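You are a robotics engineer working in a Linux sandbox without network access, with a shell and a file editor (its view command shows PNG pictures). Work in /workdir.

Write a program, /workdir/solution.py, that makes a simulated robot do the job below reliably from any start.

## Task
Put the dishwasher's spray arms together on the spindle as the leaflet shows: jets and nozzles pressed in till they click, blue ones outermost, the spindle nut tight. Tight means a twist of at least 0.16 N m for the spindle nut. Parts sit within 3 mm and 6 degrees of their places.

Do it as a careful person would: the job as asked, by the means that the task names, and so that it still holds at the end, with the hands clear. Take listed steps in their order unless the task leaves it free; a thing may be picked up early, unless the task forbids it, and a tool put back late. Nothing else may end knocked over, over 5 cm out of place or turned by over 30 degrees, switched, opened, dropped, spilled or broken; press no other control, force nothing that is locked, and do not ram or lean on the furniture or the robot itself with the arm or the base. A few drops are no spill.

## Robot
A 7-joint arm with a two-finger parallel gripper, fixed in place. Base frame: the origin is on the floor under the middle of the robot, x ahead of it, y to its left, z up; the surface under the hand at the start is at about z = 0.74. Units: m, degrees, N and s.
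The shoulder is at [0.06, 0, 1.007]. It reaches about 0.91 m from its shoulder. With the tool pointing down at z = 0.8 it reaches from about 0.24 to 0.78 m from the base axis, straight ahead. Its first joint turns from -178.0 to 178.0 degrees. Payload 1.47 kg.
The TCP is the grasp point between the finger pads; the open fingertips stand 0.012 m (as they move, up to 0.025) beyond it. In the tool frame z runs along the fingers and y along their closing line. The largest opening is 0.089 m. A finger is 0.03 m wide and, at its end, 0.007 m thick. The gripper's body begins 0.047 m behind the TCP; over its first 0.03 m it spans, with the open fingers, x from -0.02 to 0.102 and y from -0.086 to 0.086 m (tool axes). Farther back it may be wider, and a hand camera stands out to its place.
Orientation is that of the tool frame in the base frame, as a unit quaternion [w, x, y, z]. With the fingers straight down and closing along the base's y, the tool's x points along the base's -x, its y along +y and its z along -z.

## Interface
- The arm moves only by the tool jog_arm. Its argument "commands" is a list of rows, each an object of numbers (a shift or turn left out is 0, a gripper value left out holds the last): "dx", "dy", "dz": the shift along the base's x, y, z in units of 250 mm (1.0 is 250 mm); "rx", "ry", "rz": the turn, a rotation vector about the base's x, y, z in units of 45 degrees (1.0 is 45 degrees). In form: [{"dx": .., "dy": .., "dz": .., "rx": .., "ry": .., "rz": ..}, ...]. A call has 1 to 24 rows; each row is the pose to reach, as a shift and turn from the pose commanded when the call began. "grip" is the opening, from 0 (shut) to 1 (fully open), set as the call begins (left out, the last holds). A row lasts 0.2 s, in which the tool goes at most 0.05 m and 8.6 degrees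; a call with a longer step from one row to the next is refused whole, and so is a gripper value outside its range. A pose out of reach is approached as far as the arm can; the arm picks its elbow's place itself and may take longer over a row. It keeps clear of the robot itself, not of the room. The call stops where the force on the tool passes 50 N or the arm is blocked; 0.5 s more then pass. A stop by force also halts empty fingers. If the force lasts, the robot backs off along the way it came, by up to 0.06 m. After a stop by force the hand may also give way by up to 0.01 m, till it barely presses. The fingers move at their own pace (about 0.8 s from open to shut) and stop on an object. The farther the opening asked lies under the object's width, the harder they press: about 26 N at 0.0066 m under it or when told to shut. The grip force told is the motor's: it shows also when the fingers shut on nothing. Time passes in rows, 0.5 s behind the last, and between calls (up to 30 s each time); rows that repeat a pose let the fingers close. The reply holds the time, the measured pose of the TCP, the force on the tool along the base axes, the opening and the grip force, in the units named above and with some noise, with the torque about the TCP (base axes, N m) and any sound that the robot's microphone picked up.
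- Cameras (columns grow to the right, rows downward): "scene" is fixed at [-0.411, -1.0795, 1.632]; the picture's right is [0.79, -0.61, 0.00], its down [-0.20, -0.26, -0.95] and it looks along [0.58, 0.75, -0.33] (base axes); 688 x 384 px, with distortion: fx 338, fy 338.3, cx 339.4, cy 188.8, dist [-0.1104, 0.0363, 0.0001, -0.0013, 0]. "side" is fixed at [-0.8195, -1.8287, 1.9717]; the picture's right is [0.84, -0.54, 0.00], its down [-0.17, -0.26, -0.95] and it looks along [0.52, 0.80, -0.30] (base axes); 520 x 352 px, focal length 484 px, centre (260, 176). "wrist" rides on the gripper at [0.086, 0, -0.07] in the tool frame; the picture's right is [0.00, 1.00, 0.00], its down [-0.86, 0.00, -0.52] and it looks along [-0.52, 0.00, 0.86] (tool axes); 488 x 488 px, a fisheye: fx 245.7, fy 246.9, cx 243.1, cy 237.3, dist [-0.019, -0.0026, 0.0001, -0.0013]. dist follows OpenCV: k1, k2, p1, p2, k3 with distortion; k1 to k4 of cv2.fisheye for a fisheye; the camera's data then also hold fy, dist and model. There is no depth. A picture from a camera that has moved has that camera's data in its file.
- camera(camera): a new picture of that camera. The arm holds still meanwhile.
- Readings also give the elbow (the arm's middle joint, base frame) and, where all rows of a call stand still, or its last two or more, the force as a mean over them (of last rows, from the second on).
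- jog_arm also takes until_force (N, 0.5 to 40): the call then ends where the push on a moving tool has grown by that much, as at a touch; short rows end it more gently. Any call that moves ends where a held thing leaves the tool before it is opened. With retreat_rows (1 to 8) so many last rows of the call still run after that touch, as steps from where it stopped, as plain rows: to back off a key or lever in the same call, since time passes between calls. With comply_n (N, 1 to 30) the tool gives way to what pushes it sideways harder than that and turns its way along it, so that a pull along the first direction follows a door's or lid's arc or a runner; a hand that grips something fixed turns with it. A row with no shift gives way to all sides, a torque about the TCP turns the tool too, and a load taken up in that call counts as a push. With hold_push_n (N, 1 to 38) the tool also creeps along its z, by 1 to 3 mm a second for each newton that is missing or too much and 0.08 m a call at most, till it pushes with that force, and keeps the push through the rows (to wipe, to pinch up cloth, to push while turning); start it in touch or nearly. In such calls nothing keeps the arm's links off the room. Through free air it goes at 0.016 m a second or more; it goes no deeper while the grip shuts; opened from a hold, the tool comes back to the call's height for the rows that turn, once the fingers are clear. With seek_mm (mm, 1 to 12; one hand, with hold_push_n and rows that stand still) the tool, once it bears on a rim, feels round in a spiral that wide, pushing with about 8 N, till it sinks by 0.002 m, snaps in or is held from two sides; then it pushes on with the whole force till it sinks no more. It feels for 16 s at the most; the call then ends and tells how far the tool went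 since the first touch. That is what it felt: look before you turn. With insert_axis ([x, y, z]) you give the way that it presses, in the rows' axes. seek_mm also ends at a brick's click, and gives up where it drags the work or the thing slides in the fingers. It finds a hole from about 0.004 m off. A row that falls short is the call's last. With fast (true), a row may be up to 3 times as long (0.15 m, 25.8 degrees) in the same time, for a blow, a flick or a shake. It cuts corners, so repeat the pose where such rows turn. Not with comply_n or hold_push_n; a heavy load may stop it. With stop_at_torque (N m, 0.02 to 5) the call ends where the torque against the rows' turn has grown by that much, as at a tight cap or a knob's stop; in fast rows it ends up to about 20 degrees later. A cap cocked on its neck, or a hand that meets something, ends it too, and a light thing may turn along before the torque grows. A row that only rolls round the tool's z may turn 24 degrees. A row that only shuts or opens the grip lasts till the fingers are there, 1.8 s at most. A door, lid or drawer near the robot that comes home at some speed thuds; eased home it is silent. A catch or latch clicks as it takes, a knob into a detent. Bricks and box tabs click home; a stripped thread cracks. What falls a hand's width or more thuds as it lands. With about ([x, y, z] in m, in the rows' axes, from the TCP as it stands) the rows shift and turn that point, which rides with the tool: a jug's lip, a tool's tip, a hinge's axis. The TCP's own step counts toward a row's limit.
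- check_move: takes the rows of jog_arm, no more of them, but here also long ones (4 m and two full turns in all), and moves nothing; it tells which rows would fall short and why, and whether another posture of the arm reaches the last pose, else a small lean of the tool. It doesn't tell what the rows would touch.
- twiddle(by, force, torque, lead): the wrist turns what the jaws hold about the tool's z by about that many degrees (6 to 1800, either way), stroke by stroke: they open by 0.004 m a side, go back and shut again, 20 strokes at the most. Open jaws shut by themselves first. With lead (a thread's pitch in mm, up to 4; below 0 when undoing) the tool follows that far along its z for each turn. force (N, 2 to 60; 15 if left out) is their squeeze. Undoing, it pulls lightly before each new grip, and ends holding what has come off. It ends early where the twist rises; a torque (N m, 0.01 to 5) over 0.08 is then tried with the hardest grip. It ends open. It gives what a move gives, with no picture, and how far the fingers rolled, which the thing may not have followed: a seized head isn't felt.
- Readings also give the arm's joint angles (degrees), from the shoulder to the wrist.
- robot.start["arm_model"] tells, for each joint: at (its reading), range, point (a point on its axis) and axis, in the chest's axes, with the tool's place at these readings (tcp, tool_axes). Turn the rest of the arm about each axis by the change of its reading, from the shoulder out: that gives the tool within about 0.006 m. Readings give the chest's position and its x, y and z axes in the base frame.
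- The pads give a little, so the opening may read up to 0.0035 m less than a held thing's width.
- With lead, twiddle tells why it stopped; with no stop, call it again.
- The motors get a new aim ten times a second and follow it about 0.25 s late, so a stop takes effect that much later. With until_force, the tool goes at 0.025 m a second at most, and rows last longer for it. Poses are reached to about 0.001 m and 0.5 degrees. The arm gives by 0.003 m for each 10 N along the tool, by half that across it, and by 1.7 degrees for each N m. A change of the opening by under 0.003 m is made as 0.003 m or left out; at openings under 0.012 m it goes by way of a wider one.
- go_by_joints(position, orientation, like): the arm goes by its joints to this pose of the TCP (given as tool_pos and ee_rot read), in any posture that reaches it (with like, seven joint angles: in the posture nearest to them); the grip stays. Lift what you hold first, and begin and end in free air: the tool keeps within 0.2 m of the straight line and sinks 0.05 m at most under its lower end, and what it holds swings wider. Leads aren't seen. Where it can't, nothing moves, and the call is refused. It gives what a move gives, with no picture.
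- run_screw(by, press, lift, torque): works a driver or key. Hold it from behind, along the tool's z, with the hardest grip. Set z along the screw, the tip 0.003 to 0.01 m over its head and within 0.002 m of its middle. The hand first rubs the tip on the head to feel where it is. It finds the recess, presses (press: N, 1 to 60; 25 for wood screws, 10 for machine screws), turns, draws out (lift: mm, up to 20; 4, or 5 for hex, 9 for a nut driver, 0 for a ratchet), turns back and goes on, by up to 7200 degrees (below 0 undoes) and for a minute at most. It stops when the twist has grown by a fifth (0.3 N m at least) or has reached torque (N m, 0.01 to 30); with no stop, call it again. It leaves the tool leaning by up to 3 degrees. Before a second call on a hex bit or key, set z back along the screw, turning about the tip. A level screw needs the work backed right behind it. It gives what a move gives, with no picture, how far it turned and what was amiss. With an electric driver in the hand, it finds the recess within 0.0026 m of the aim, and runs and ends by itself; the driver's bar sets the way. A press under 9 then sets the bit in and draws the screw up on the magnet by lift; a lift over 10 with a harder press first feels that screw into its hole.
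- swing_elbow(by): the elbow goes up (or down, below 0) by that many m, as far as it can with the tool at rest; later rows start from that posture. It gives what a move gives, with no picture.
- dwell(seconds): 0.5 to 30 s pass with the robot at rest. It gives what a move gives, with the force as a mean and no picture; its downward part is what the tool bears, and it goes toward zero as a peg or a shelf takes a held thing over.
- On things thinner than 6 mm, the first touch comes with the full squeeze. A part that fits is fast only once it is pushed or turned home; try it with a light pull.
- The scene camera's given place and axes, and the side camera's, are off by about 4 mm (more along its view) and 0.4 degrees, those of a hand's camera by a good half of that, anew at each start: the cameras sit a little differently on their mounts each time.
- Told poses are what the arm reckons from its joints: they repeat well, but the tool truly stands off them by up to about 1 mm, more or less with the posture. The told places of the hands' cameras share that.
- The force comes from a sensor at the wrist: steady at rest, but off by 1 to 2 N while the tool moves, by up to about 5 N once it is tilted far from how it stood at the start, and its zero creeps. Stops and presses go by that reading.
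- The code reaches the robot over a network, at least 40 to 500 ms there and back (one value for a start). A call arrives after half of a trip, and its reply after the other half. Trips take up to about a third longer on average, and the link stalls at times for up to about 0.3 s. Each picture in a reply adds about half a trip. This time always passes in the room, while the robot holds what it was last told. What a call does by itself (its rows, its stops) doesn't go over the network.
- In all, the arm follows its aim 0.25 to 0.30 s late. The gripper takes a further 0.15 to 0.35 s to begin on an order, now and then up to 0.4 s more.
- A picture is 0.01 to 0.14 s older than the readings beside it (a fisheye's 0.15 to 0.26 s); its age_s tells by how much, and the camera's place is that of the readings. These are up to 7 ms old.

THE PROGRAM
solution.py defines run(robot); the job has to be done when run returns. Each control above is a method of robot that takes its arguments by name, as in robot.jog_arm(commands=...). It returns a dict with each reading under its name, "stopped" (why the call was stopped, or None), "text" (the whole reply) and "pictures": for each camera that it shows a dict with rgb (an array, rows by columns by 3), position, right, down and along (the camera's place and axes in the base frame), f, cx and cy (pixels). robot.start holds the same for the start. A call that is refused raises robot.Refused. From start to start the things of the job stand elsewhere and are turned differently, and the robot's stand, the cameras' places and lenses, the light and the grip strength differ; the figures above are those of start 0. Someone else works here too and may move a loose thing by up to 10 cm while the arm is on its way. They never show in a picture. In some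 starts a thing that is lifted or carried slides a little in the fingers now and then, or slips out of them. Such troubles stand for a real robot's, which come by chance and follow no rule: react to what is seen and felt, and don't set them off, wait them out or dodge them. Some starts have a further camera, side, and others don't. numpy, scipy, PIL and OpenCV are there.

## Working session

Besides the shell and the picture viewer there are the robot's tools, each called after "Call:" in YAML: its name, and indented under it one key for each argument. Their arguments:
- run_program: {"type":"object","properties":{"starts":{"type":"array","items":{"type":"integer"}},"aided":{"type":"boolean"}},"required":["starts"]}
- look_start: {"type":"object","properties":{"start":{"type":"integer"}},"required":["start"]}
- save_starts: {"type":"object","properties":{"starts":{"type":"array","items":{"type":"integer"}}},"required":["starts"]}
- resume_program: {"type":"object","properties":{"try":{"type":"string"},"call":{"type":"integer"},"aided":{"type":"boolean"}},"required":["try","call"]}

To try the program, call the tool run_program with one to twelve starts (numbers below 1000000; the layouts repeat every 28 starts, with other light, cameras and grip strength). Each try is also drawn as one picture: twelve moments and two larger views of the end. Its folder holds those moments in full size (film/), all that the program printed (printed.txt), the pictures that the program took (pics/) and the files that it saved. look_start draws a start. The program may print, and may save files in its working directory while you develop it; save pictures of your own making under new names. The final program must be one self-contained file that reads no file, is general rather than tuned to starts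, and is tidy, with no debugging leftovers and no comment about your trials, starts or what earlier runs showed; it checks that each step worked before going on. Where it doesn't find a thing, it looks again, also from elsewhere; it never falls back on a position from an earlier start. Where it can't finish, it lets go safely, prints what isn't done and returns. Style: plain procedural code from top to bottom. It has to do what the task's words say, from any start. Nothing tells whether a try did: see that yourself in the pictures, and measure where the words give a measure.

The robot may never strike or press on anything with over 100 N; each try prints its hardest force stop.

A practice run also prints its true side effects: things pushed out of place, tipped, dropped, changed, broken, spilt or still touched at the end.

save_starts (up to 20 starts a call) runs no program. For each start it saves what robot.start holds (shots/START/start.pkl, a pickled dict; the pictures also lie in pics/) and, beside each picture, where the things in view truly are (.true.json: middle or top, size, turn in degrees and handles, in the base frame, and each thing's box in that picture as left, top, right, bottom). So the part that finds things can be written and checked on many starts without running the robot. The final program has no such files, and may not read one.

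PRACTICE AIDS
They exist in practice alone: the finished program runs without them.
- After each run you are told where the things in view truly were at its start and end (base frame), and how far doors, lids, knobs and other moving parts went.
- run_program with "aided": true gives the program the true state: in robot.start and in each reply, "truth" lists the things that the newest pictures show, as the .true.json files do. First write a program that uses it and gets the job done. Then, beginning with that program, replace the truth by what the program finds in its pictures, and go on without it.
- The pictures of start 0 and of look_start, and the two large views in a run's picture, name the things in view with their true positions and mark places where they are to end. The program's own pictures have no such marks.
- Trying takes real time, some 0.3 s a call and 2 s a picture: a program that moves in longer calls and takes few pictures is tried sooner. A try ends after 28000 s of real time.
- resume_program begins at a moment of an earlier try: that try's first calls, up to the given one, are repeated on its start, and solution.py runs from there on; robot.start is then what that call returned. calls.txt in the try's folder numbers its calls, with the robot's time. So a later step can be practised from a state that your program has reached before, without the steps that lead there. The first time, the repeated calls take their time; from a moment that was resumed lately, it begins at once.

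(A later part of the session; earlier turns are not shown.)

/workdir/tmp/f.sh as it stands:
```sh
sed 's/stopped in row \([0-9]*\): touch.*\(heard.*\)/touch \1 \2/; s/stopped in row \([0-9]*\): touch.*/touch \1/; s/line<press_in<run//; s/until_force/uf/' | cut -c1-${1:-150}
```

Call:
run_program:
  starts: [28,29,30,31,32,33,34,35,36,37,38,39]
  aided: true

```text
start 28: the program ran to its end; ended at 1090 s after 531 calls; force stops 0; side effects: none; picture: runs/033_start28/film.png
truly, at the start (base frame, m): bearing ring middle [0.459, -0.454, 0.745], turned 16.0 degrees; wide wash arm middle [0.519, -0.226, 0.752], turned -89.0 degrees; spacer sleeve middle [0.407, -0.228, 0.752], turned 156.0 degrees; narrow rinse arm middle [0.717, -0.284, 0.749], turned -93.0 degrees; blue drive jet middle [0.664, -0.11, 0.749], turned -27.0 degrees; grey wash jet middle [0.583, -0.058, 0.749], turned -177.0 degrees; grey wash jet middle [0.664, 0.171, 0.749], turned 47.0 degrees; grey wash jet middle [0.445, 0.002, 0.749], turned 37.0 degrees; grey wash jet middle [0.819, 0.11, 0.749], turned 9.0 degrees; blue drive jet middle [0.775, -0.266, 0.749], turned -157.0 degrees; brass rinse nozzle middle [0.623, -0.298, 0.747], turned -172.0 degrees; brass rinse nozzle middle [0.591, 0.185, 0.747], turned -63.0 degrees; brass rinse nozzle middle [0.578, -0.003, 0.747], turned 42.0 degrees; spindle nut middle [0.631, -0.366, 0.749], turned 73.0 degrees; red knob middle [0.55, 0.285, 0.754], turned -90.0 degrees
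truly, at the end (base frame, m): bearing ring middle [0.651, -0.205, 0.78], turned 44.0 degrees; wide wash arm middle [0.65, -0.205, 0.797], turned -90.0 degrees; narrow rinse arm middle [0.65, -0.205, 0.842], turned -120.0 degrees; blue drive jet middle [0.65, -0.055, 0.805], turned 85.0 degrees; grey wash jet middle [0.65, -0.305, 0.805], turned 179.0 degrees; grey wash jet middle [0.65, -0.255, 0.805], turned -156.0 degrees; grey wash jet middle [0.65, -0.155, 0.805], turned -178.0 degrees; grey wash jet middle [0.65, -0.105, 0.805], turned 80.0 degrees; blue drive jet middle [0.65, -0.355, 0.805], turned -147.0 degrees; brass rinse nozzle middle [0.621, -0.257, 0.849], turned 173.0 degrees; brass rinse nozzle middle [0.588, -0.313, 0.849], turned -140.0 degrees; brass rinse nozzle middle [0.712, -0.096, 0.849], turned 96.0 degrees; brass rinse nozzle middle [0.68, -0.152, 0.849], turned 138.0 degrees; spindle nut middle [0.65, -0.205, 0.861], turned 101.0 degrees; spray arm leaflet middle [0.907, -0.316, 0.873], turned -91.0 degrees
blue jet: the blue jet is no longer where it was

start 29: the program ran to its end; ended at 994 s after 510 calls; force stops 0; side effects: none; picture: runs/033_start29/film.png
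truly, at the start (base frame, m): bearing ring middle [0.615, -0.239, 0.745], turned 102.0 degrees; wide wash arm middle [0.554, -0.107, 0.752], turned -90.0 degrees; spacer sleeve middle [0.451, -0.312, 0.752], turned 120.0 degrees; narrow rinse arm middle [0.744, -0.064, 0.749], turned -91.0 degrees; blue drive jet middle [0.702, 0.237, 0.749], turned 64.0 degrees; grey wash jet middle [0.423, -0.158, 0.749], turned 38.0 degrees; grey wash jet middle [0.444, 0.153, 0.749], turned 21.0 degrees; grey wash jet middle [0.719, -0.115, 0.749], turned -14.0 degrees; grey wash jet middle [0.634, -0.027, 0.749], turned -162.0 degrees; blue drive jet middle [0.474, -0.127, 0.749], turned -88.0 degrees; brass rinse nozzle middle [0.7, 0.288, 0.747], turned 13.0 degrees; brass rinse nozzle middle [0.503, 0.078, 0.747], turned -175.0 degrees; brass rinse nozzle middle [0.632, 0.032, 0.747], turned 59.0 degrees; brass rinse nozzle middle [0.426, 0.074, 0.747], turned -83.0 degrees; spindle nut middle [0.727, -0.35, 0.749], turned 41.0 degrees
truly, at the end (base frame, m): bearing ring middle [0.651, -0.105, 0.78], turned 143.0 degrees; wide wash arm middle [0.651, -0.105, 0.797], turned -90.0 degrees; spacer sleeve middle [0.65, -0.105, 0.821], turned 156.0 degrees; narrow rinse arm middle [0.65, -0.105, 0.842], turned 60.0 degrees; blue drive jet middle [0.65, -0.255, 0.805], turned -139.0 degrees; grey wash jet middle [0.651, -0.005, 0.805], turned -166.0 degrees; grey wash jet middle [0.651, -0.055, 0.805], turned -172.0 degrees; grey wash jet middle [0.65, -0.205, 0.805], turned -89.0 degrees; grey wash jet middle [0.65, -0.155, 0.805], turned -179.0 degrees; blue drive jet middle [0.651, 0.045, 0.805], turned -170.0 degrees; brass rinse nozzle middle [0.587, -0.214, 0.849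], turned -109.0 degrees; brass rinse nozzle middle [0.62, -0.157, 0.849], turned 122.0 degrees; brass rinse nozzle middle [0.68, -0.053, 0.849], turned 113.0 degrees; brass rinse nozzle middle [0.712, 0.003, 0.849], turned 104.0 degrees; spindle nut middle [0.65, -0.105, 0.861], turned 64.0 degrees; spray arm leaflet middle [0.895, -0.146, 0.873], turned -92.0 degrees
narrow arm: the narrow arm is no longer where it was

start 30: the program ran to its end; ended at 1124 s after 508 calls; force stops 0; side effects: none; picture: runs/033_start30/film.png
truly, at the start (base frame, m): bearing ring middle [0.609, -0.318, 0.745], turned 7.0 degrees; wide wash arm middle [0.525, -0.176, 0.752], turned 93.0 degrees; spacer sleeve middle [0.575, -0.412, 0.752], turned 128.0 degrees; narrow rinse arm middle [0.777, -0.149, 0.749], turned -85.0 degrees; blue drive jet middle [0.33, -0.102, 0.749], turned 102.0 degrees; grey wash jet middle [0.407, -0.008, 0.749], turned 81.0 degrees; grey wash jet middle [0.401, -0.073, 0.749], turned -145.0 degrees; grey wash jet middle [0.463, 0.067, 0.749], turned 47.0 degrees; grey wash jet middle [0.674, 0.188, 0.749], turned -139.0 degrees; blue drive jet middle [0.708, -0.124, 0.749], turned 125.0 degrees; brass rinse nozzle middle [0.615, -0.072, 0.747], turned -145.0 degrees; brass rinse nozzle middle [0.626, -0.123, 0.747], turned -1.0 degrees; spindle nut middle [0.752, -0.412, 0.749], turned -150.0 degrees
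truly, at the end (base frame, m): bearing ring middle [0.651, -0.205, 0.78], turned 39.0 degrees; wide wash arm middle [0.65, -0.205, 0.797], turned 91.0 degrees; spacer sleeve middle [0.65, -0.205, 0.821], turned 158.0 degrees; narrow rinse arm middle [0.65, -0.205, 0.842], turned -119.0 degrees; blue drive jet middle [0.648, -0.056, 0.805], turned -154.0 degrees; grey wash jet middle [0.651, -0.255, 0.805], turned -153.0 degrees; grey wash jet middle [0.649, -0.105, 0.805], turned -158.0 degrees; grey wash jet middle [0.649, -0.155, 0.805], turned -178.0 degrees; grey wash jet middle [0.652, -0.305, 0.805], turned 170.0 degrees; blue drive jet middle [0.652, -0.355, 0.805], turned -156.0 degrees; brass rinse nozzle middle [0.712, -0.096, 0.849], turned 67.0 degrees; brass rinse nozzle middle [0.621, -0.257, 0.849], turned 161.0 degrees; brass rinse nozzle middle [0.68, -0.152, 0.849], turned 172.0 degrees; brass rinse nozzle middle [0.589, -0.313, 0.849], turned -104.0 degrees; spindle nut middle [0.65, -0.205, 0.861], turned 167.0 degrees; spray arm leaflet middle [0.914, -0.205, 0.873], turned -90.0 degrees
narrow arm: stopped in row 3: the held thing left the tool; the commanded pose is now the measured one
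a grey jet in the wide arm has clicked, but does not show in its place

start 31: the program ran to its end; ended at 1399 s after 626 calls; force stops 0; side effects: none; picture: runs/033_start31/film.png
truly, at the start (base frame, m): bearing ring middle [0.64, -0.033, 0.745], turned -98.0 degrees; wide wash arm middle [0.448, 0.355, 0.752], turned 94.0 degrees; spacer sleeve middle [0.7, -0.072, 0.752], turned 84.0 degrees; narrow rinse arm middle [0.771, 0.063, 0.749], turned 91.0 degrees; blue drive jet middle [0.479, 0.003, 0.749], turned 7.0 degrees; grey wash jet middle [0.678, 0.277, 0.749], turned 161.0 degrees; grey wash jet middle [0.512, 0.117, 0.749], turned -33.0 degrees; grey wash jet middle [0.691, -0.032, 0.749], turned -14.0 degrees; grey wash jet middle [0.585, 0.299, 0.749], turned 39.0 degrees; blue drive jet middle [0.701, 0.463, 0.749], turned 39.0 degrees; brass rinse nozzle middle [0.703, 0.223, 0.747], turned -120.0 degrees; brass rinse nozzle middle [0.532, 0.252, 0.747], turned 94.0 degrees; brass rinse nozzle middle [0.716, 0.264, 0.747], turned 93.0 degrees; spindle nut middle [0.519, -0.125, 0.749], turned 28.0 degrees
truly, at the end (base frame, m): bearing ring middle [0.651, 0.095, 0.78], turned -142.0 degrees; wide wash arm middle [0.65, 0.095, 0.797], turned 90.0 degrees; spacer sleeve middle [0.65, 0.095, 0.821], turned 106.0 degrees; narrow rinse arm middle [0.65, 0.095, 0.842], turned 60.0 degrees; blue drive jet middle [0.651, 0.245, 0.805], turned 125.0 degrees; grey wash jet middle [0.649, -0.005, 0.805], turned 149.0 degrees; grey wash jet middle [0.65, 0.145, 0.805], turned 176.0 degrees; grey wash jet middle [0.651, 0.195, 0.805], turned -177.0 degrees; grey wash jet middle [0.65, 0.045, 0.805], turned 179.0 degrees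; blue drive jet middle [0.649, -0.055, 0.805], turned 148.0 degrees; brass rinse nozzle middle [0.588, -0.013, 0.849], turned -102.0 degrees; brass rinse nozzle middle [0.62, 0.043, 0.849], turned 125.0 degrees; brass rinse nozzle middle [0.712, 0.204, 0.849], turned -164.0 degrees; brass rinse nozzle middle [0.679, 0.148, 0.849], turned -178.0 degrees; spindle nut middle [0.65, 0.095, 0.861], turned 53.0 degrees; spray arm leaflet middle [0.915, 0.113, 0.873], turned -91.0 degrees
ring: the ring is no longer where it was
grey jet: the arm does not get there
grey jet: there is no clear way

start 32: the program ran to its end; ended at 1040 s after 520 calls; force stops 0; side effects: none; picture: runs/033_start32/film.png
truly, at the start (base frame, m): bearing ring middle [0.795, -0.243, 0.745], turned -60.0 degrees; wide wash arm middle [0.517, -0.001, 0.752], turned 0.0 degrees; spacer sleeve middle [0.71, 0.095, 0.752], turned -91.0 degrees; narrow rinse arm middle [0.764, 0.04, 0.749], turned 85.0 degrees; blue drive jet middle [0.505, 0.178, 0.749], turned 15.0 degrees; grey wash jet middle [0.626, 0.437, 0.749], turned 61.0 degrees; grey wash jet middle [0.523, 0.122, 0.749], turned 96.0 degrees; grey wash jet middle [0.568, 0.068, 0.749], turned 171.0 degrees; grey wash jet middle [0.583, 0.197, 0.749], turned -8.0 degrees; blue drive jet middle [0.699, 0.201, 0.749], turned -12.0 degrees; brass rinse nozzle middle [0.487, 0.237, 0.747], turned -84.0 degrees; brass rinse nozzle middle [0.648, 0.22, 0.747], turned 61.0 degrees; brass rinse nozzle middle [0.571, 0.135, 0.747], turned 99.0 degrees; spindle nut middle [0.615, -0.125, 0.749], turned 105.0 degrees
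truly, at the end (base frame, m): bearing ring middle [0.651, 0.095, 0.78], turned -7.0 degrees; wide wash arm middle [0.65, 0.095, 0.797], turned -91.0 degrees; narrow rinse arm middle [0.65, 0.095, 0.842], turned 61.0 degrees; blue drive jet middle [0.654, 0.245, 0.805], turned 169.0 degrees; grey wash jet middle [0.648, -0.005, 0.805], turned 177.0 degrees; grey wash jet middle [0.652, 0.145, 0.805], turned 160.0 degrees; grey wash jet middle [0.653, 0.195, 0.805], turned 141.0 degrees; grey wash jet middle [0.649, 0.045, 0.805], turned 169.0 degrees; blue drive jet middle [0.647, -0.055, 0.805], turned -112.0 degrees; brass rinse nozzle middle [0.621, 0.043, 0.849], turned 140.0 degrees; brass rinse nozzle middle [0.68, 0.147, 0.849], turned 128.0 degrees; brass rinse nozzle middle [0.712, 0.204, 0.849], turned 134.0 degrees; brass rinse nozzle middle [0.589, -0.014, 0.849], turned -60.0 degrees; spindle nut middle [0.65, 0.095, 0.861], turned 128.0 degrees; spray arm leaflet middle [0.914, 0.095, 0.873], turned -90.0 degrees
spacer: the spacer is no longer where it was

start 33: the program ran to its end; ended at 1089 s after 497 calls; force stops 0; side effects: none; picture: runs/033_start33/film.png
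truly, at the start (base frame, m): bearing ring middle [0.551, -0.264, 0.745], turned -126.0 degrees; wide wash arm middle [0.487, -0.146, 0.752], turned -14.0 degrees; spacer sleeve middle [0.4, -0.255, 0.752], turned -4.0 degrees; narrow rinse arm middle [0.749, -0.173, 0.749], turned 82.0 degrees; blue drive jet middle [0.717, 0.054, 0.749], turned 123.0 degrees; grey wash jet middle [0.549, -0.014, 0.749], turned 168.0 degrees; grey wash jet middle [0.576, 0.036, 0.749], turned -2.0 degrees; grey wash jet middle [0.632, -0.01, 0.749], turned 56.0 degrees; brass rinse nozzle middle [0.464, 0.169, 0.747], turned 154.0 degrees; brass rinse nozzle middle [0.599, 0.097, 0.747], turned 37.0 degrees; spindle nut middle [0.662, -0.296, 0.749], turned 178.0 degrees
truly, at the end (base frame, m): bearing ring middle [0.651, -0.105, 0.78], turned -75.0 degrees; wide wash arm middle [0.65, -0.105, 0.797], turned 90.0 degrees; spacer sleeve middle [0.65, -0.105, 0.821], turned 31.0 degrees; narrow rinse arm middle [0.65, -0.105, 0.842], turned 61.0 degrees; blue drive jet middle [0.651, 0.045, 0.805], turned -163.0 degrees; grey wash jet middle [0.65, -0.055, 0.805], turned -159.0 degrees; grey wash jet middle [0.65, -0.155, 0.805], turned -174.0 degrees; grey wash jet middle [0.65, -0.205, 0.805], turned -166.0 degrees; grey wash jet middle [0.65, -0.005, 0.805], turned -150.0 degrees; blue drive jet middle [0.649, -0.255, 0.805], turned -80.0 degrees; brass rinse nozzle middle [0.621, -0.157, 0.849], turned 123.0 degrees; brass rinse nozzle middle [0.68, -0.053, 0.849], turned 115.0 degrees; brass rinse nozzle middle [0.712, 0.004, 0.849], turned 117.0 degrees; brass rinse nozzle middle [0.589, -0.214, 0.849], turned -136.0 degrees; spindle nut middle [0.65, -0.105, 0.861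], turned -169.0 degrees; spray arm leaflet middle [0.917, -0.098, 0.873], turned -90.0 degrees

start 34: the program ran to its end; ended at 1338 s after 587 calls; force stops 0; side effects: none; picture: runs/033_start34/film.png
truly, at the start (base frame, m): bearing ring middle [0.792, -0.043, 0.745], turned -18.0 degrees; wide wash arm middle [0.415, 0.111, 0.752], turned -112.0 degrees; spacer sleeve middle [0.683, -0.027, 0.752], turned 166.0 degrees; narrow rinse arm middle [0.728, 0.17, 0.749], turned -90.0 degrees; blue drive jet middle [0.425, 0.318, 0.749], turned 106.0 degrees; grey wash jet middle [0.628, 0.549, 0.749], turned 168.0 degrees; grey wash jet middle [0.371, 0.445, 0.749], turned -178.0 degrees; grey wash jet middle [0.568, 0.17, 0.749], turned 136.0 degrees; grey wash jet middle [0.645, 0.305, 0.749], turned -177.0 degrees; blue drive jet middle [0.507, 0.515, 0.749], turned -112.0 degrees; brass rinse nozzle middle [0.572, 0.371, 0.747], turned 97.0 degrees; brass rinse nozzle middle [0.548, 0.263, 0.747], turned -164.0 degrees; brass rinse nozzle middle [0.613, 0.384, 0.747], turned 87.0 degrees; brass rinse nozzle middle [0.567, 0.557, 0.747], turned -50.0 degrees; spindle nut middle [0.578, 0.098, 0.749], turned 126.0 degrees
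truly, at the end (base frame, m): bearing ring middle [0.651, 0.195, 0.78], turned 61.0 degrees; wide wash arm middle [0.65, 0.195, 0.797], turned -90.0 degrees; narrow rinse arm middle [0.65, 0.194, 0.842], turned -119.0 degrees; blue drive jet middle [0.65, 0.345, 0.805], turned 163.0 degrees; grey wash jet middle [0.65, 0.095, 0.805], turned 178.0 degrees; grey wash jet middle [0.65, 0.245, 0.805], turned 155.0 degrees; grey wash jet middle [0.65, 0.145, 0.805], turned 93.0 degrees; grey wash jet middle [0.65, 0.295, 0.805], turned -172.0 degrees; blue drive jet middle [0.65, 0.045, 0.805], turned -175.0 degrees; brass rinse nozzle middle [0.712, 0.303, 0.849], turned -134.0 degrees; brass rinse nozzle middle [0.68, 0.247, 0.849], turned 154.0 degrees; brass rinse nozzle middle [0.588, 0.085, 0.849], turned -26.0 degrees; brass rinse nozzle middle [0.62, 0.142, 0.849], turned 132.0 degrees; spindle nut middle [0.65, 0.195, 0.861], turned 145.0 degrees; spray arm leaflet middle [0.903, 0.229, 0.873], turned -88.0 degrees
grey jet: the grey jet is no longer where it was
grey jet: the held thing left the tool; the commanded pose is now the measured one

start 35: the program ran to its end; ended at 1148 s after 499 calls; force stops 0; side effects: none; picture: runs/033_start35/film.png
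truly, at the start (base frame, m): bearing ring middle [0.705, -0.278, 0.745], turned 98.0 degrees; wide wash arm middle [0.603, -0.186, 0.752], turned -92.0 degrees; spacer sleeve middle [0.562, -0.409, 0.752], turned -74.0 degrees; narrow rinse arm middle [0.81, -0.155, 0.749], turned -90.0 degrees; blue drive jet middle [0.516, 0.212, 0.749], turned 160.0 degrees; grey wash jet middle [0.676, -0.065, 0.749], turned -133.0 degrees; blue drive jet middle [0.693, -0.224, 0.749], turned -36.0 degrees; brass rinse nozzle middle [0.535, 0.088, 0.747], turned 40.0 degrees; spindle nut middle [0.48, -0.176, 0.749], turned 86.0 degrees
truly, at the end (base frame, m): bearing ring middle [0.701, -0.155, 0.78], turned 114.0 degrees; wide wash arm middle [0.7, -0.155, 0.797], turned -89.0 degrees; spacer sleeve middle [0.7, -0.155, 0.821], turned -43.0 degrees; narrow rinse arm middle [0.7, -0.155, 0.842], turned -119.0 degrees; blue drive jet middle [0.698, -0.005, 0.805], turned -165.0 degrees; grey wash jet middle [0.701, -0.205, 0.805], turned -153.0 degrees; grey wash jet middle [0.7, -0.105, 0.805], turned -139.0 degrees; grey wash jet middle [0.701, -0.255, 0.805], turned 176.0 degrees; grey wash jet middle [0.699, -0.055, 0.805], turned 131.0 degrees; blue drive jet middle [0.702, -0.305, 0.805], turned -176.0 degrees; brass rinse nozzle middle [0.639, -0.264, 0.849], turned -126.0 degrees; brass rinse nozzle middle [0.73, -0.102, 0.849], turned -161.0 degrees; brass rinse nozzle middle [0.761, -0.046, 0.849], turned 103.0 degrees; brass rinse nozzle middle [0.671, -0.207, 0.849], turned 163.0 degrees; spindle nut middle [0.7, -0.155, 0.861], turned 88.0 degrees; spray arm leaflet middle [0.953, -0.207, 0.873], turned -87.0 degrees
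wide arm: the grey jet is no longer where it was
wide arm: stopped in row 2: the held thing left the tool; the commanded pose is now the measured one

start 36: the program ran to its end; ended at 1040 s after 506 calls; force stops 0; side effects: none; picture: runs/033_start36/film.png
truly, at the start (base frame, m): bearing ring middle [0.67, -0.242, 0.745], turned -67.0 degrees; wide wash arm middle [0.446, 0.014, 0.752], turned 81.0 degrees; spacer sleeve middle [0.544, -0.006, 0.752], turned -76.0 degrees; narrow rinse arm middle [0.694, 0.014, 0.749], turned 80.0 degrees; blue drive jet middle [0.628, 0.213, 0.749], turned 144.0 degrees; grey wash jet middle [0.444, 0.325, 0.749], turned -135.0 degrees; grey wash jet middle [0.574, 0.154, 0.749], turned -6.0 degrees; grey wash jet middle [0.527, 0.133, 0.749], turned -170.0 degrees; grey wash jet middle [0.765, 0.476, 0.749], turned 166.0 degrees; blue drive jet middle [0.545, 0.249, 0.749], turned -5.0 degrees; brass rinse nozzle middle [0.454, 0.25, 0.747], turned 41.0 degrees; brass rinse nozzle middle [0.809, 0.426, 0.747], turned 67.0 degrees; brass rinse nozzle middle [0.506, 0.513, 0.747], turned -43.0 degrees; brass rinse nozzle middle [0.569, 0.088, 0.747], turned -36.0 degrees; spindle nut middle [0.579, -0.081, 0.749], turned 24.0 degrees
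truly, at the end (base frame, m): bearing ring middle [0.651, 0.095, 0.78], turned -16.0 degrees; wide wash arm middle [0.65, 0.095, 0.797], turned 90.0 degrees; narrow rinse arm middle [0.65, 0.096, 0.842], turned 61.0 degrees; blue drive jet middle [0.65, -0.055, 0.805], turned -125.0 degrees; grey wash jet middle [0.65, 0.045, 0.805], turned 170.0 degrees; grey wash jet middle [0.65, -0.005, 0.805], turned -75.0 degrees; grey wash jet middle [0.65, 0.145, 0.805], turned 165.0 degrees; grey wash jet middle [0.65, 0.195, 0.805], turned 151.0 degrees; blue drive jet middle [0.65, 0.245, 0.805], turned -174.0 degrees; brass rinse nozzle middle [0.679, 0.148, 0.849], turned 150.0 degrees; brass rinse nozzle middle [0.621, 0.043, 0.849], turned 65.0 degrees; brass rinse nozzle middle [0.589, -0.014, 0.849], turned -92.0 degrees; brass rinse nozzle middle [0.711, 0.205, 0.849], turned -179.0 degrees; spindle nut middle [0.65, 0.095, 0.861], turned 64.0 degrees; spray arm leaflet middle [0.878, 0.075, 0.873], turned -95.0 degrees
wide arm: the hand met something on its way down to the nozzle
grey jet: the grey jet is no longer where it was

start 37: the program ran to its end; ended at 1049 s after 446 calls; force stops 0; side effects: none; picture: runs/033_start37/film.png
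truly, at the start (base frame, m): bearing ring middle [0.615, -0.245, 0.745], turned -171.0 degrees; wide wash arm middle [0.52, -0.249, 0.752], turned -94.0 degrees; spacer sleeve middle [0.577, -0.482, 0.752], turned 136.0 degrees; narrow rinse arm middle [0.728, -0.167, 0.749], turned -111.0 degrees; blue drive jet middle [0.769, 0.059, 0.749], turned 64.0 degrees; grey wash jet middle [0.414, 0.109, 0.749], turned 29.0 degrees; grey wash jet middle [0.409, 0.038, 0.749], turned 51.0 degrees; grey wash jet middle [0.594, -0.016, 0.749], turned -99.0 degrees; blue drive jet middle [0.662, 0.317, 0.749], turned -141.0 degrees; brass rinse nozzle middle [0.692, 0.257, 0.747], turned 175.0 degrees; brass rinse nozzle middle [0.661, 0.021, 0.747], turned 152.0 degrees; brass rinse nozzle middle [0.576, 0.058, 0.747], turned 16.0 degrees; spindle nut middle [0.66, -0.405, 0.749], turned 13.0 degrees
truly, at the end (base frame, m): bearing ring middle [0.651, -0.105, 0.78], turned -134.0 degrees; wide wash arm middle [0.65, -0.105, 0.797], turned -90.0 degrees; spacer sleeve middle [0.65, -0.105, 0.821], turned 172.0 degrees; narrow rinse arm middle [0.65, -0.105, 0.842], turned -120.0 degrees; blue drive jet middle [0.65, -0.255, 0.805], turned 174.0 degrees; grey wash jet middle [0.65, -0.155, 0.805], turned -178.0 degrees; grey wash jet middle [0.65, -0.205, 0.805], turned 177.0 degrees; grey wash jet middle [0.65, -0.005, 0.805], turned -168.0 degrees; grey wash jet middle [0.65, -0.055, 0.805], turned -156.0 degrees; blue drive jet middle [0.65, 0.045, 0.805], turned 168.0 degrees; brass rinse nozzle middle [0.588, -0.213, 0.849], turned -136.0 degrees; brass rinse nozzle middle [0.712, 0.004, 0.849], turned 105.0 degrees; brass rinse nozzle middle [0.68, -0.052,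 0.849], turned 161.0 degrees; brass rinse nozzle middle [0.62, -0.157, 0.849], turned 120.0 degrees; spindle nut middle [0.65, -0.105, 0.861], turned 51.0 degrees; spray arm leaflet middle [0.914, -0.105, 0.873], turned -90.0 degrees

start 38: the program ran to its end; ended at 471 s after 274 calls; force stops 0; side effects: none; picture: runs/033_start38/film.png
truly, at the start (base frame, m): bearing ring middle [0.664, -0.273, 0.745], turned 11.0 degrees; wide wash arm middle [0.532, -0.011, 0.752], turned -89.0 degrees; spacer sleeve middle [0.81, -0.323, 0.752], turned -163.0 degrees; narrow rinse arm middle [0.702, -0.064, 0.749], turned 57.0 degrees; blue drive jet middle [0.582, 0.199, 0.749], turned 173.0 degrees; grey wash jet middle [0.623, 0.368, 0.749], turned -123.0 degrees; grey wash jet middle [0.745, 0.121, 0.749], turned -72.0 degrees; grey wash jet middle [0.631, 0.114, 0.749], turned -132.0 degrees; grey wash jet middle [0.478, 0.294, 0.749], turned 108.0 degrees; blue drive jet middle [0.469, -0.03, 0.749], turned -90.0 degrees; brass rinse nozzle middle [0.686, 0.159, 0.747], turned -168.0 degrees; brass rinse nozzle middle [0.541, 0.398, 0.747], turned 28.0 degrees; brass rinse nozzle middle [0.42, 0.08, 0.747], turned -169.0 degrees; brass rinse nozzle middle [0.425, 0.18, 0.747], turned 101.0 degrees; spindle nut middle [0.58, -0.294, 0.749], turned 73.0 degrees
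truly, at the end (base frame, m): bearing ring middle [0.65, -0.005, 0.78], turned 73.0 degrees; wide wash arm middle [0.65, -0.006, 0.797], turned -90.0 degrees; spacer sleeve middle [0.81, -0.323, 0.752], turned -163.0 degrees; narrow rinse arm middle [0.44, -0.245, 0.749], turned 90.0 degrees; blue drive jet middle [0.65, -0.156, 0.805], turned 152.0 degrees; grey wash jet middle [0.65, 0.094, 0.805], turned 173.0 degrees; blue drive jet middle [0.65, 0.144, 0.805], turned 178.0 degrees; spindle nut middle [0.58, -0.294, 0.749], turned 73.0 degrees; spray arm leaflet middle [0.914, -0.005, 0.873], turned -90.0 degrees
spacer: the arm fell short of its aim
spacer: there is no clear way
spacer: there is no clear way
spacer: there is no clear way
spacer: there is no clear way
spacer: there is no clear way
spacer: there is no clear way
spacer: there is no clear way
not done: spacer, narrow arm, nozzle, nozzle, nozzle, nozzle, nut
there is no clear way

start 39: the program ran to its end; ended at 1061 s after 447 calls; force stops 0; side effects: none; picture: runs/033_start39/film.png
truly, at the start (base frame, m): bearing ring middle [0.643, -0.282, 0.745], turned 67.0 degrees; wide wash arm middle [0.535, -0.005, 0.752], turned -90.0 degrees; spacer sleeve middle [0.693, -0.126, 0.752], turned 47.0 degrees; narrow rinse arm middle [0.747, -0.018, 0.749], turned -88.0 degrees; blue drive jet middle [0.65, 0.235, 0.758], turned -127.0 degrees; grey wash jet middle [0.806, 0.326, 0.749], turned -113.0 degrees; grey wash jet middle [0.455, 0.006, 0.749], turned -51.0 degrees; grey wash jet middle [0.585, 0.145, 0.749], turned -165.0 degrees; grey wash jet middle [0.476, 0.222, 0.749], turned 153.0 degrees; blue drive jet middle [0.678, 0.165, 0.749], turned 91.0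 degrees; brass rinse nozzle middle [0.436, 0.353, 0.747], turned 109.0 degrees; brass rinse nozzle middle [0.613, 0.091, 0.747], turned -83.0 degrees; brass rinse nozzle middle [0.518, 0.33, 0.747], turned -163.0 degrees; brass rinse nozzle middle [0.659, 0.103, 0.747], turned 153.0 degrees; spindle nut middle [0.364, -0.163, 0.749], turned -113.0 degrees; red knob middle [0.55, 0.485, 0.754], turned -90.0 degrees
truly, at the end (base frame, m): bearing ring middle [0.651, -0.005, 0.78], turned 111.0 degrees; wide wash arm middle [0.65, -0.005, 0.797], turned -90.0 degrees; narrow rinse arm middle [0.65, -0.004, 0.842], turned -120.0 degrees; blue drive jet middle [0.65, 0.145, 0.805], turned -129.0 degrees; grey wash jet middle [0.65, -0.105, 0.805], turned -171.0 degrees; grey wash jet middle [0.65, -0.055, 0.805], turned 160.0 degrees; grey wash jet middle [0.65, 0.095, 0.805], turned -175.0 degrees; grey wash jet middle [0.65, 0.045, 0.805], turned -162.0 degrees; blue drive jet middle [0.65, -0.155, 0.805], turned -118.0 degrees; brass rinse nozzle middle [0.68, 0.047, 0.849], turned 139.0 degrees; brass rinse nozzle middle [0.62, -0.056, 0.849], turned 156.0 degrees; brass rinse nozzle middle [0.587, -0.112, 0.848], turned -102.0 degrees; brass rinse nozzle middle [0.713, 0.104, 0.849], turned 99.0 degrees; spindle nut middle [0.65, -0.005, 0.861], turned -77.0 degrees; spray arm leaflet middle [0.891, -0.002, 0.873], turned -89.0 degrees
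```

```bash
cd /workdir && tail -62 runs/033_start38/log.txt | tmp/f.sh 200 | head -50; echo; grep -n "PRINT" runs/033_start31/log.txt; cat src/b_arm.py
```

```text
226 399s line<take<move_aside  [581.6 198.9 800.2] e[0.2 0.1 0.2] F[-0.1, -0.1, 0.3] w24.0  
227 402s line<travel<lay_down  [581.2 198.8 860.4] e[-0.4 -0.1  0.4] F[0.0, 0.0, 0.1] w24.0  
228 403s by_joints<travel<lay_down  [499.4 154.2 806.1] e[-0.6  0.3 -0.1] F[-0.2, 0.0, 0.1] w24.0   q[ 31.  22.  -3. 117. -25.  56. 135.]
229 PIC look<lay_down<move_aside cpu 76
    held blue jet [0.78 0.92 0.93 0.42 0.37 0.95 0.42 0.36 0.82 0.82 0.84 0.84 0.77 0.78 0.76 0.83 0.83 0.76 0.8  0.75] [-1.34  0.01  1.28] [-0.03  0.   -0.27] at [-11.76   2.01  20.96] [  -0.46 -100.
    true-est (tool) [ 2.  -0.6 -2.2] tilt true 91 est 90.2
230 407s line<lay_down<move_aside {'uf': 5} [500.  154.  770.3] e[0.  0.1 1.1] F[-0.4, 0.0, 0.7] w24.0 touch 11
231 408s grip<let_go<lay_down  [500.  154.  770.3] e[0. 0. 0.] F[-0.1, 0.1, 0.3] w36.0  
232 409s line<lay_down<move_aside  [499.8 153.7 809.8] e[-0.2 -0.3 -0.5] F[-0.1, 0.0, 0.1] w36.0  
    TAKE blue jet [499.96 155.71 746.33] axis [ 1.  0. -0.] tool [ 0.  0. -1.] total 4.23 False
233 411s grip<take<fetch  [499.9 153.7 809.6] e[-0.1 -0.3 -0.7] F[-0.2, -0.1, 0.2] w32.0  
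234 412s line<travel<take  [500.  153.7 859.7] e[ 0.1  0.  -0.3] F[-0.1, -0.1, 0.0] w32.0  
235 415s by_joints<travel<take  [514.6 155.9 825.9] e[ 0.   0.1 -0.1] F[-0.2, 0.0, 0.1] w32.0   q[ 10.  14.   9. 125.  -4.  41.  22.]
236 PIC look<take<fetch cpu 77
237 417s line<take<fetch  [515.  157.9 801.3] e[0.  0.2 0.3] F[-0.3, 0.1, 0.2] w32.0  
238 419s line<take<fetch {'uf': 5} [515.2 158.  766.2] e[0.2 0.3 0.2] F[-0.1, 0.2, 0.2] w32.0  
239 PIC look<take<fetch cpu 77
    beside 0.79 [0.09 0.05 0.47] 1.27
240 421s grip<take<fetch  [515.1 158.  766.2] e[0.1 0.3 0.2] F[-0.3, 0.2, 0.2] w17.5  
241 422s line<take<fetch  [514.4 158.2 796.4] e[-0.6  0.5  0.4] F[-0.2, 0.1, 0.1] w17.5  
242 425s line<travel<hover  [ 413.2  127.5 1060.3] e[-0.4  0.3  0.3] F[0.0, 0.3, 0.1] w17.5  
243 429s by_joints<travel<hover  [ 529.  -182.2  893.2] e[-0.   0.2  0.8] F[0.0, 0.2, 0.4] w17.5   q[ 38.  26. -34. 130. -83.  68. -48.]
    REFUSED go_by_joints it found no way there; nothing moved [65.20771759818453, 75.10550722874244, -72.57880748071044, 136.50290133386343, -162.89418522576125, 59.159143841512844, -117.0] [ 37.5  26
244 431s by_joints<travel<hover  [ 596.8 -191.3  891.4] e[0.4 0.1 0.7] F[-0.1, 0.4, 0.1] w17.5   q[  51.   50.  -53.  133. -124.   64.  -83.]
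245 432s by_joints<travel<hover  [ 633.9 -151.4  900.6] e[ 0.1 -0.4  0.6] F[-0.1, 0.4, -0.2] w17.5   q[  66.   77.  -73.  136. -163.   59. -116.]
246 434s line<travel<hover  [ 634.1 -151.1  844.2] e[ 0.3 -0.1 -0.2] F[-0.3, 0.5, 0.1] w17.5  
247 PIC look<carry<set_in cpu 79
    held blue jet [0.77 0.78 0.45 0.39 0.29 0.29 0.22 0.27 0.28 0.25 0.21 0.18 0.83 0.43 0.36 0.38 0.36 0.33 0.29 0.29] [-0.15  0.04 -0.14] [ 0.    0.33 -0.28] at [-16.69   0.04  16.77] [100.    -0.48
    true-est (tool) [ 0.3 -0.1  0.4] tilt true 1 est 0.5
    arm wide arm 0.76 [-0.18 -0.55 -0.14] 89.41 [-0.3   0.06]
248 435s line<enter<set_in  [ 632.  -153.1  836.8] e[-0.3  0.4  0.1] F[-0.1, 0.5, -0.1] w17.5  
249 438s line<lower<enter {'uf': 8} [ 633.4 -152.8  813. ] e[ 1.1  0.7 11.5] F[-0.2, 1.0, 3.2] w17.5 touch 12
    high 2.57
250 441s line<lower<set_in {'uf': 19} [ 636.7 -152.4  810. ] e[ 3.3  0.4 27. ] F[-0.7, 1.5, 4.0] w17.5 touch 12 heard: snap']
251 443s line<set_in<press_in  [ 633.9 -151.4  817.2] e[-0.1 -0.2 -2.5] F[0.0, 1.4, -0.1] w17.5  
252 444s line<set_in<press_in  [ 634.1 -151.4  820.3] e[ 0.1 -0.2  0.6] F[-0.2, 0.7, -1.0] w17.5  
253 445s grip<let_go<set_in  [ 634.2 -151.5  820.3] e[ 0.2 -0.3  0.6] F[-0.1, 0.4, 0.2] w25.3  
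254 446s line<set_in<press_in  [ 633.3 -151.6  850.3] e[-0.7 -0.4  0.6] F[-0.3, 0.4, 0.3] w25.3  
    STEP ('spacer', None, None)
255 449s line<travel<look_at_arms  [ 632.9 -152.2  890.9] e[-0.4 -0.6  0.6] F[-0.2, 0.5, 0.1] w25.3  
256 451s line<travel<look_at_arms  [ 632.9 -152.6  931.4] e[ 0.  -0.4  0.5] F[-0.2, 0.6, 0.0] w25.3  
257 453s line<travel<look_at_arms  [ 632.1 -153.   971.9] e[-0.8 -0.4  0.5] F[-0.2, 0.6, 0.1] w25.3  
258 455s line<travel<look_at_arms  [ 631.7 -153.3 1001.5] e[ -0.4  -0.3 -10.4] F[0.0, 0.7, 0.1] w25.3  ['out of reach, approached as far as the arm can: row 2 (row 2: joint 2, 5 at its end (1 is at th
259 456s line<travel<look_at_arms  [ 631.8 -153.5 1003.2] e[-0.3 -0.5 -8.7] F[-0.1, 0.6, 0.2] w25.3  ['out of reach, approached as far as the arm can: row 1 (row 1: joint 2, 5 at its end (1 is at the 
    PRINT spacer: the arm fell short of its aim
260 457s free_hand<run<run {'seconds': 1} [ 631.8 -153.4 1003.2] e F[0.0, 0.5, 0.2] w25.3  
    PRINT spacer: there is no clear way
261 459s free_hand<run<run {'seconds': 1} [ 631.8 -153.4 1003.2] e F[-0.1, 0.6, 0.3] w25.3  
    PRINT spacer: there is no clear way
262 461s free_hand<run<run {'seconds': 1} [ 631.8 -153.4 1003.2] e F[-0.2, 0.5, 0.1] w25.3  

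57:    PRINT ring: the ring is no longer where it was
343:    PRINT grey jet: the arm does not get there
455:    PRINT grey jet: there is no clear way

# ---------------------------------------------------------------- the arm's joints

SHOULDER = np.array([0.06, 0, 1.007])
UPPER_ARM, FOREARM, HAND = np.array([[0.0525, 0, 0.293], [-0.0775, 0, 0.3425], [-0.076, 0, 0.2468]])
LOWEST, HIGHEST = np.array([[-175, -116, -175, -3, -175, -95, -175], [175, 118, 175, 181, 175, 178, 175]])


def forward(q):
    """The TCP, the tool's axes and balls' centres along the forearm, for joint angles q."""
    upper = rot(2, q[..., 0]) @ rot(1, q[..., 1]) @ rot(2, q[..., 2])
    fore = upper @ rot(1, q[..., 3])
    hand = fore @ rot(2, q[..., 4]) @ rot(1, q[..., 5])
    elbow = SHOULDER + upper @ UPPER_ARM
    wrist = elbow + fore @ FOREARM
    back, across = -0.07 * fore[..., 2], 0.05 * hand[..., 1]
    links = [wrist, wrist + across, wrist - across, wrist + back, wrist + 2 * back, wrist + 3 * back, (wrist + 3 * back + elbow) / 2, elbow]
    return wrist + hand @ HAND, hand @ rot(2, q[..., 6] + 180), np.stack(links, -2)


def postures(p, R):
    """All joint angles that reach a pose, with the last joint taken in small steps."""
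    q7 = np.arange(-171.0, 172, 3)
    hand = R @ rot(2, -q7 - 180)
    span = p - hand @ HAND - SHOULDER
    a, b = norm(UPPER_ARM), norm(FOREARM)
    cosine = (norm(span) ** 2 - a * a - b * b) / (2 * a * b)
    q4 = np.degrees(np.arccos(np.clip(cosine, -1, 1)) + np.arctan2(UPPER_ARM[0], UPPER_ARM[2]) - np.arctan2(FOREARM[0], FOREARM[2]))
    bend = rot(1, q4)
    chord, n = unit(UPPER_ARM + bend @ FOREARM), unit(span)
    own = np.stack([chord, np.cross(Y, chord), np.broadcast_to(Y, chord.shape)], -1)
    fore = np.einsum('nij,ni->nj', own, bend[:, :, 2])
    along = np.sum(hand[:, :, 1] * n, 1)
    u = unit(hand[:, :, 1] - along[:, None] * n)
    k = -fore[:, 0] * along / (fore[:, 1] * np.sqrt(np.maximum(1 - along ** 2, 1e-12)) + 1e-15)
    found = []
    for side in (1, -1):
        m = k[:, None] * u + side * np.sqrt(np.maximum(1 - k * k, 0))[:, None] * np.cross(n, u)
        upper = np.stack([n, m, np.cross(n, m)], -1) @ own.transpose(0, 2, 1)
        rest = (upper @ bend).transpose(0, 2, 1) @ hand
        for s in (1, -1):
            q = np.degrees([np.arctan2(s * upper[:, 1, 2], s * upper[:, 0, 2]), s * np.arccos(np.clip(upper[:, 2, 2], -1, 1)),
                            np.arctan2(s * upper[:, 2, 1], -s * upper[:, 2, 0]), np.radians(q4),
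                            np.arctan2(-rest[:, 0, 1], rest[:, 1, 1]), np.arctan2(-rest[:, 2, 0], rest[:, 2, 2]), np.radians(q7)])
            found.append(q.T[(np.abs(cosine) < 1) & (np.abs(k) < 1)])
    q = np.concatenate(found)
    return q[np.all((q > LOWEST) & (q < HIGHEST), 1)]


def arm_gap(q, among):
    return clearance(forward(q)[2], np.array([50, 45, 45, 55, 55, 55, 60, 70]) * MM, among)


def best_posture(p, R, among, near=None, pull=1 / 150):
    """The posture for a pose that keeps best clear of joint limits, straight joints and the room, and its strain."""
    q = postures(p, R)
    if not len(q):
        return None, np.inf
    room = np.minimum(q - LOWEST, HIGHEST - q)
    room[:, 3] = np.minimum(q[:, 3] + 2, room[:, 3] + 15)
    strain = (np.sum((np.maximum(45 - room, 0) / 20) ** 2, 1) + (np.maximum(30 - np.abs(q[:, 5]), 0) / 12) ** 2
              + (np.maximum(50 - q[:, 3], 0) / 8) ** 2 + (q[:, 2] / 70) ** 2 + (q[:, 0] / 120) ** 2 + 1.5 * (q[:, 5] < 0))
    detour = np.zeros(len(q)) if near is None else norm(q - near) * pull
    few = np.argsort(strain + detour)[:30]
    q, strain, detour = q[few], strain[few], detour[few]
    strain = strain + (np.maximum(0.035 - arm_gap(q, among), 0) / 0.007) ** 2
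    best = (strain + detour).argmin()
    return q[best], float(strain[best])
```

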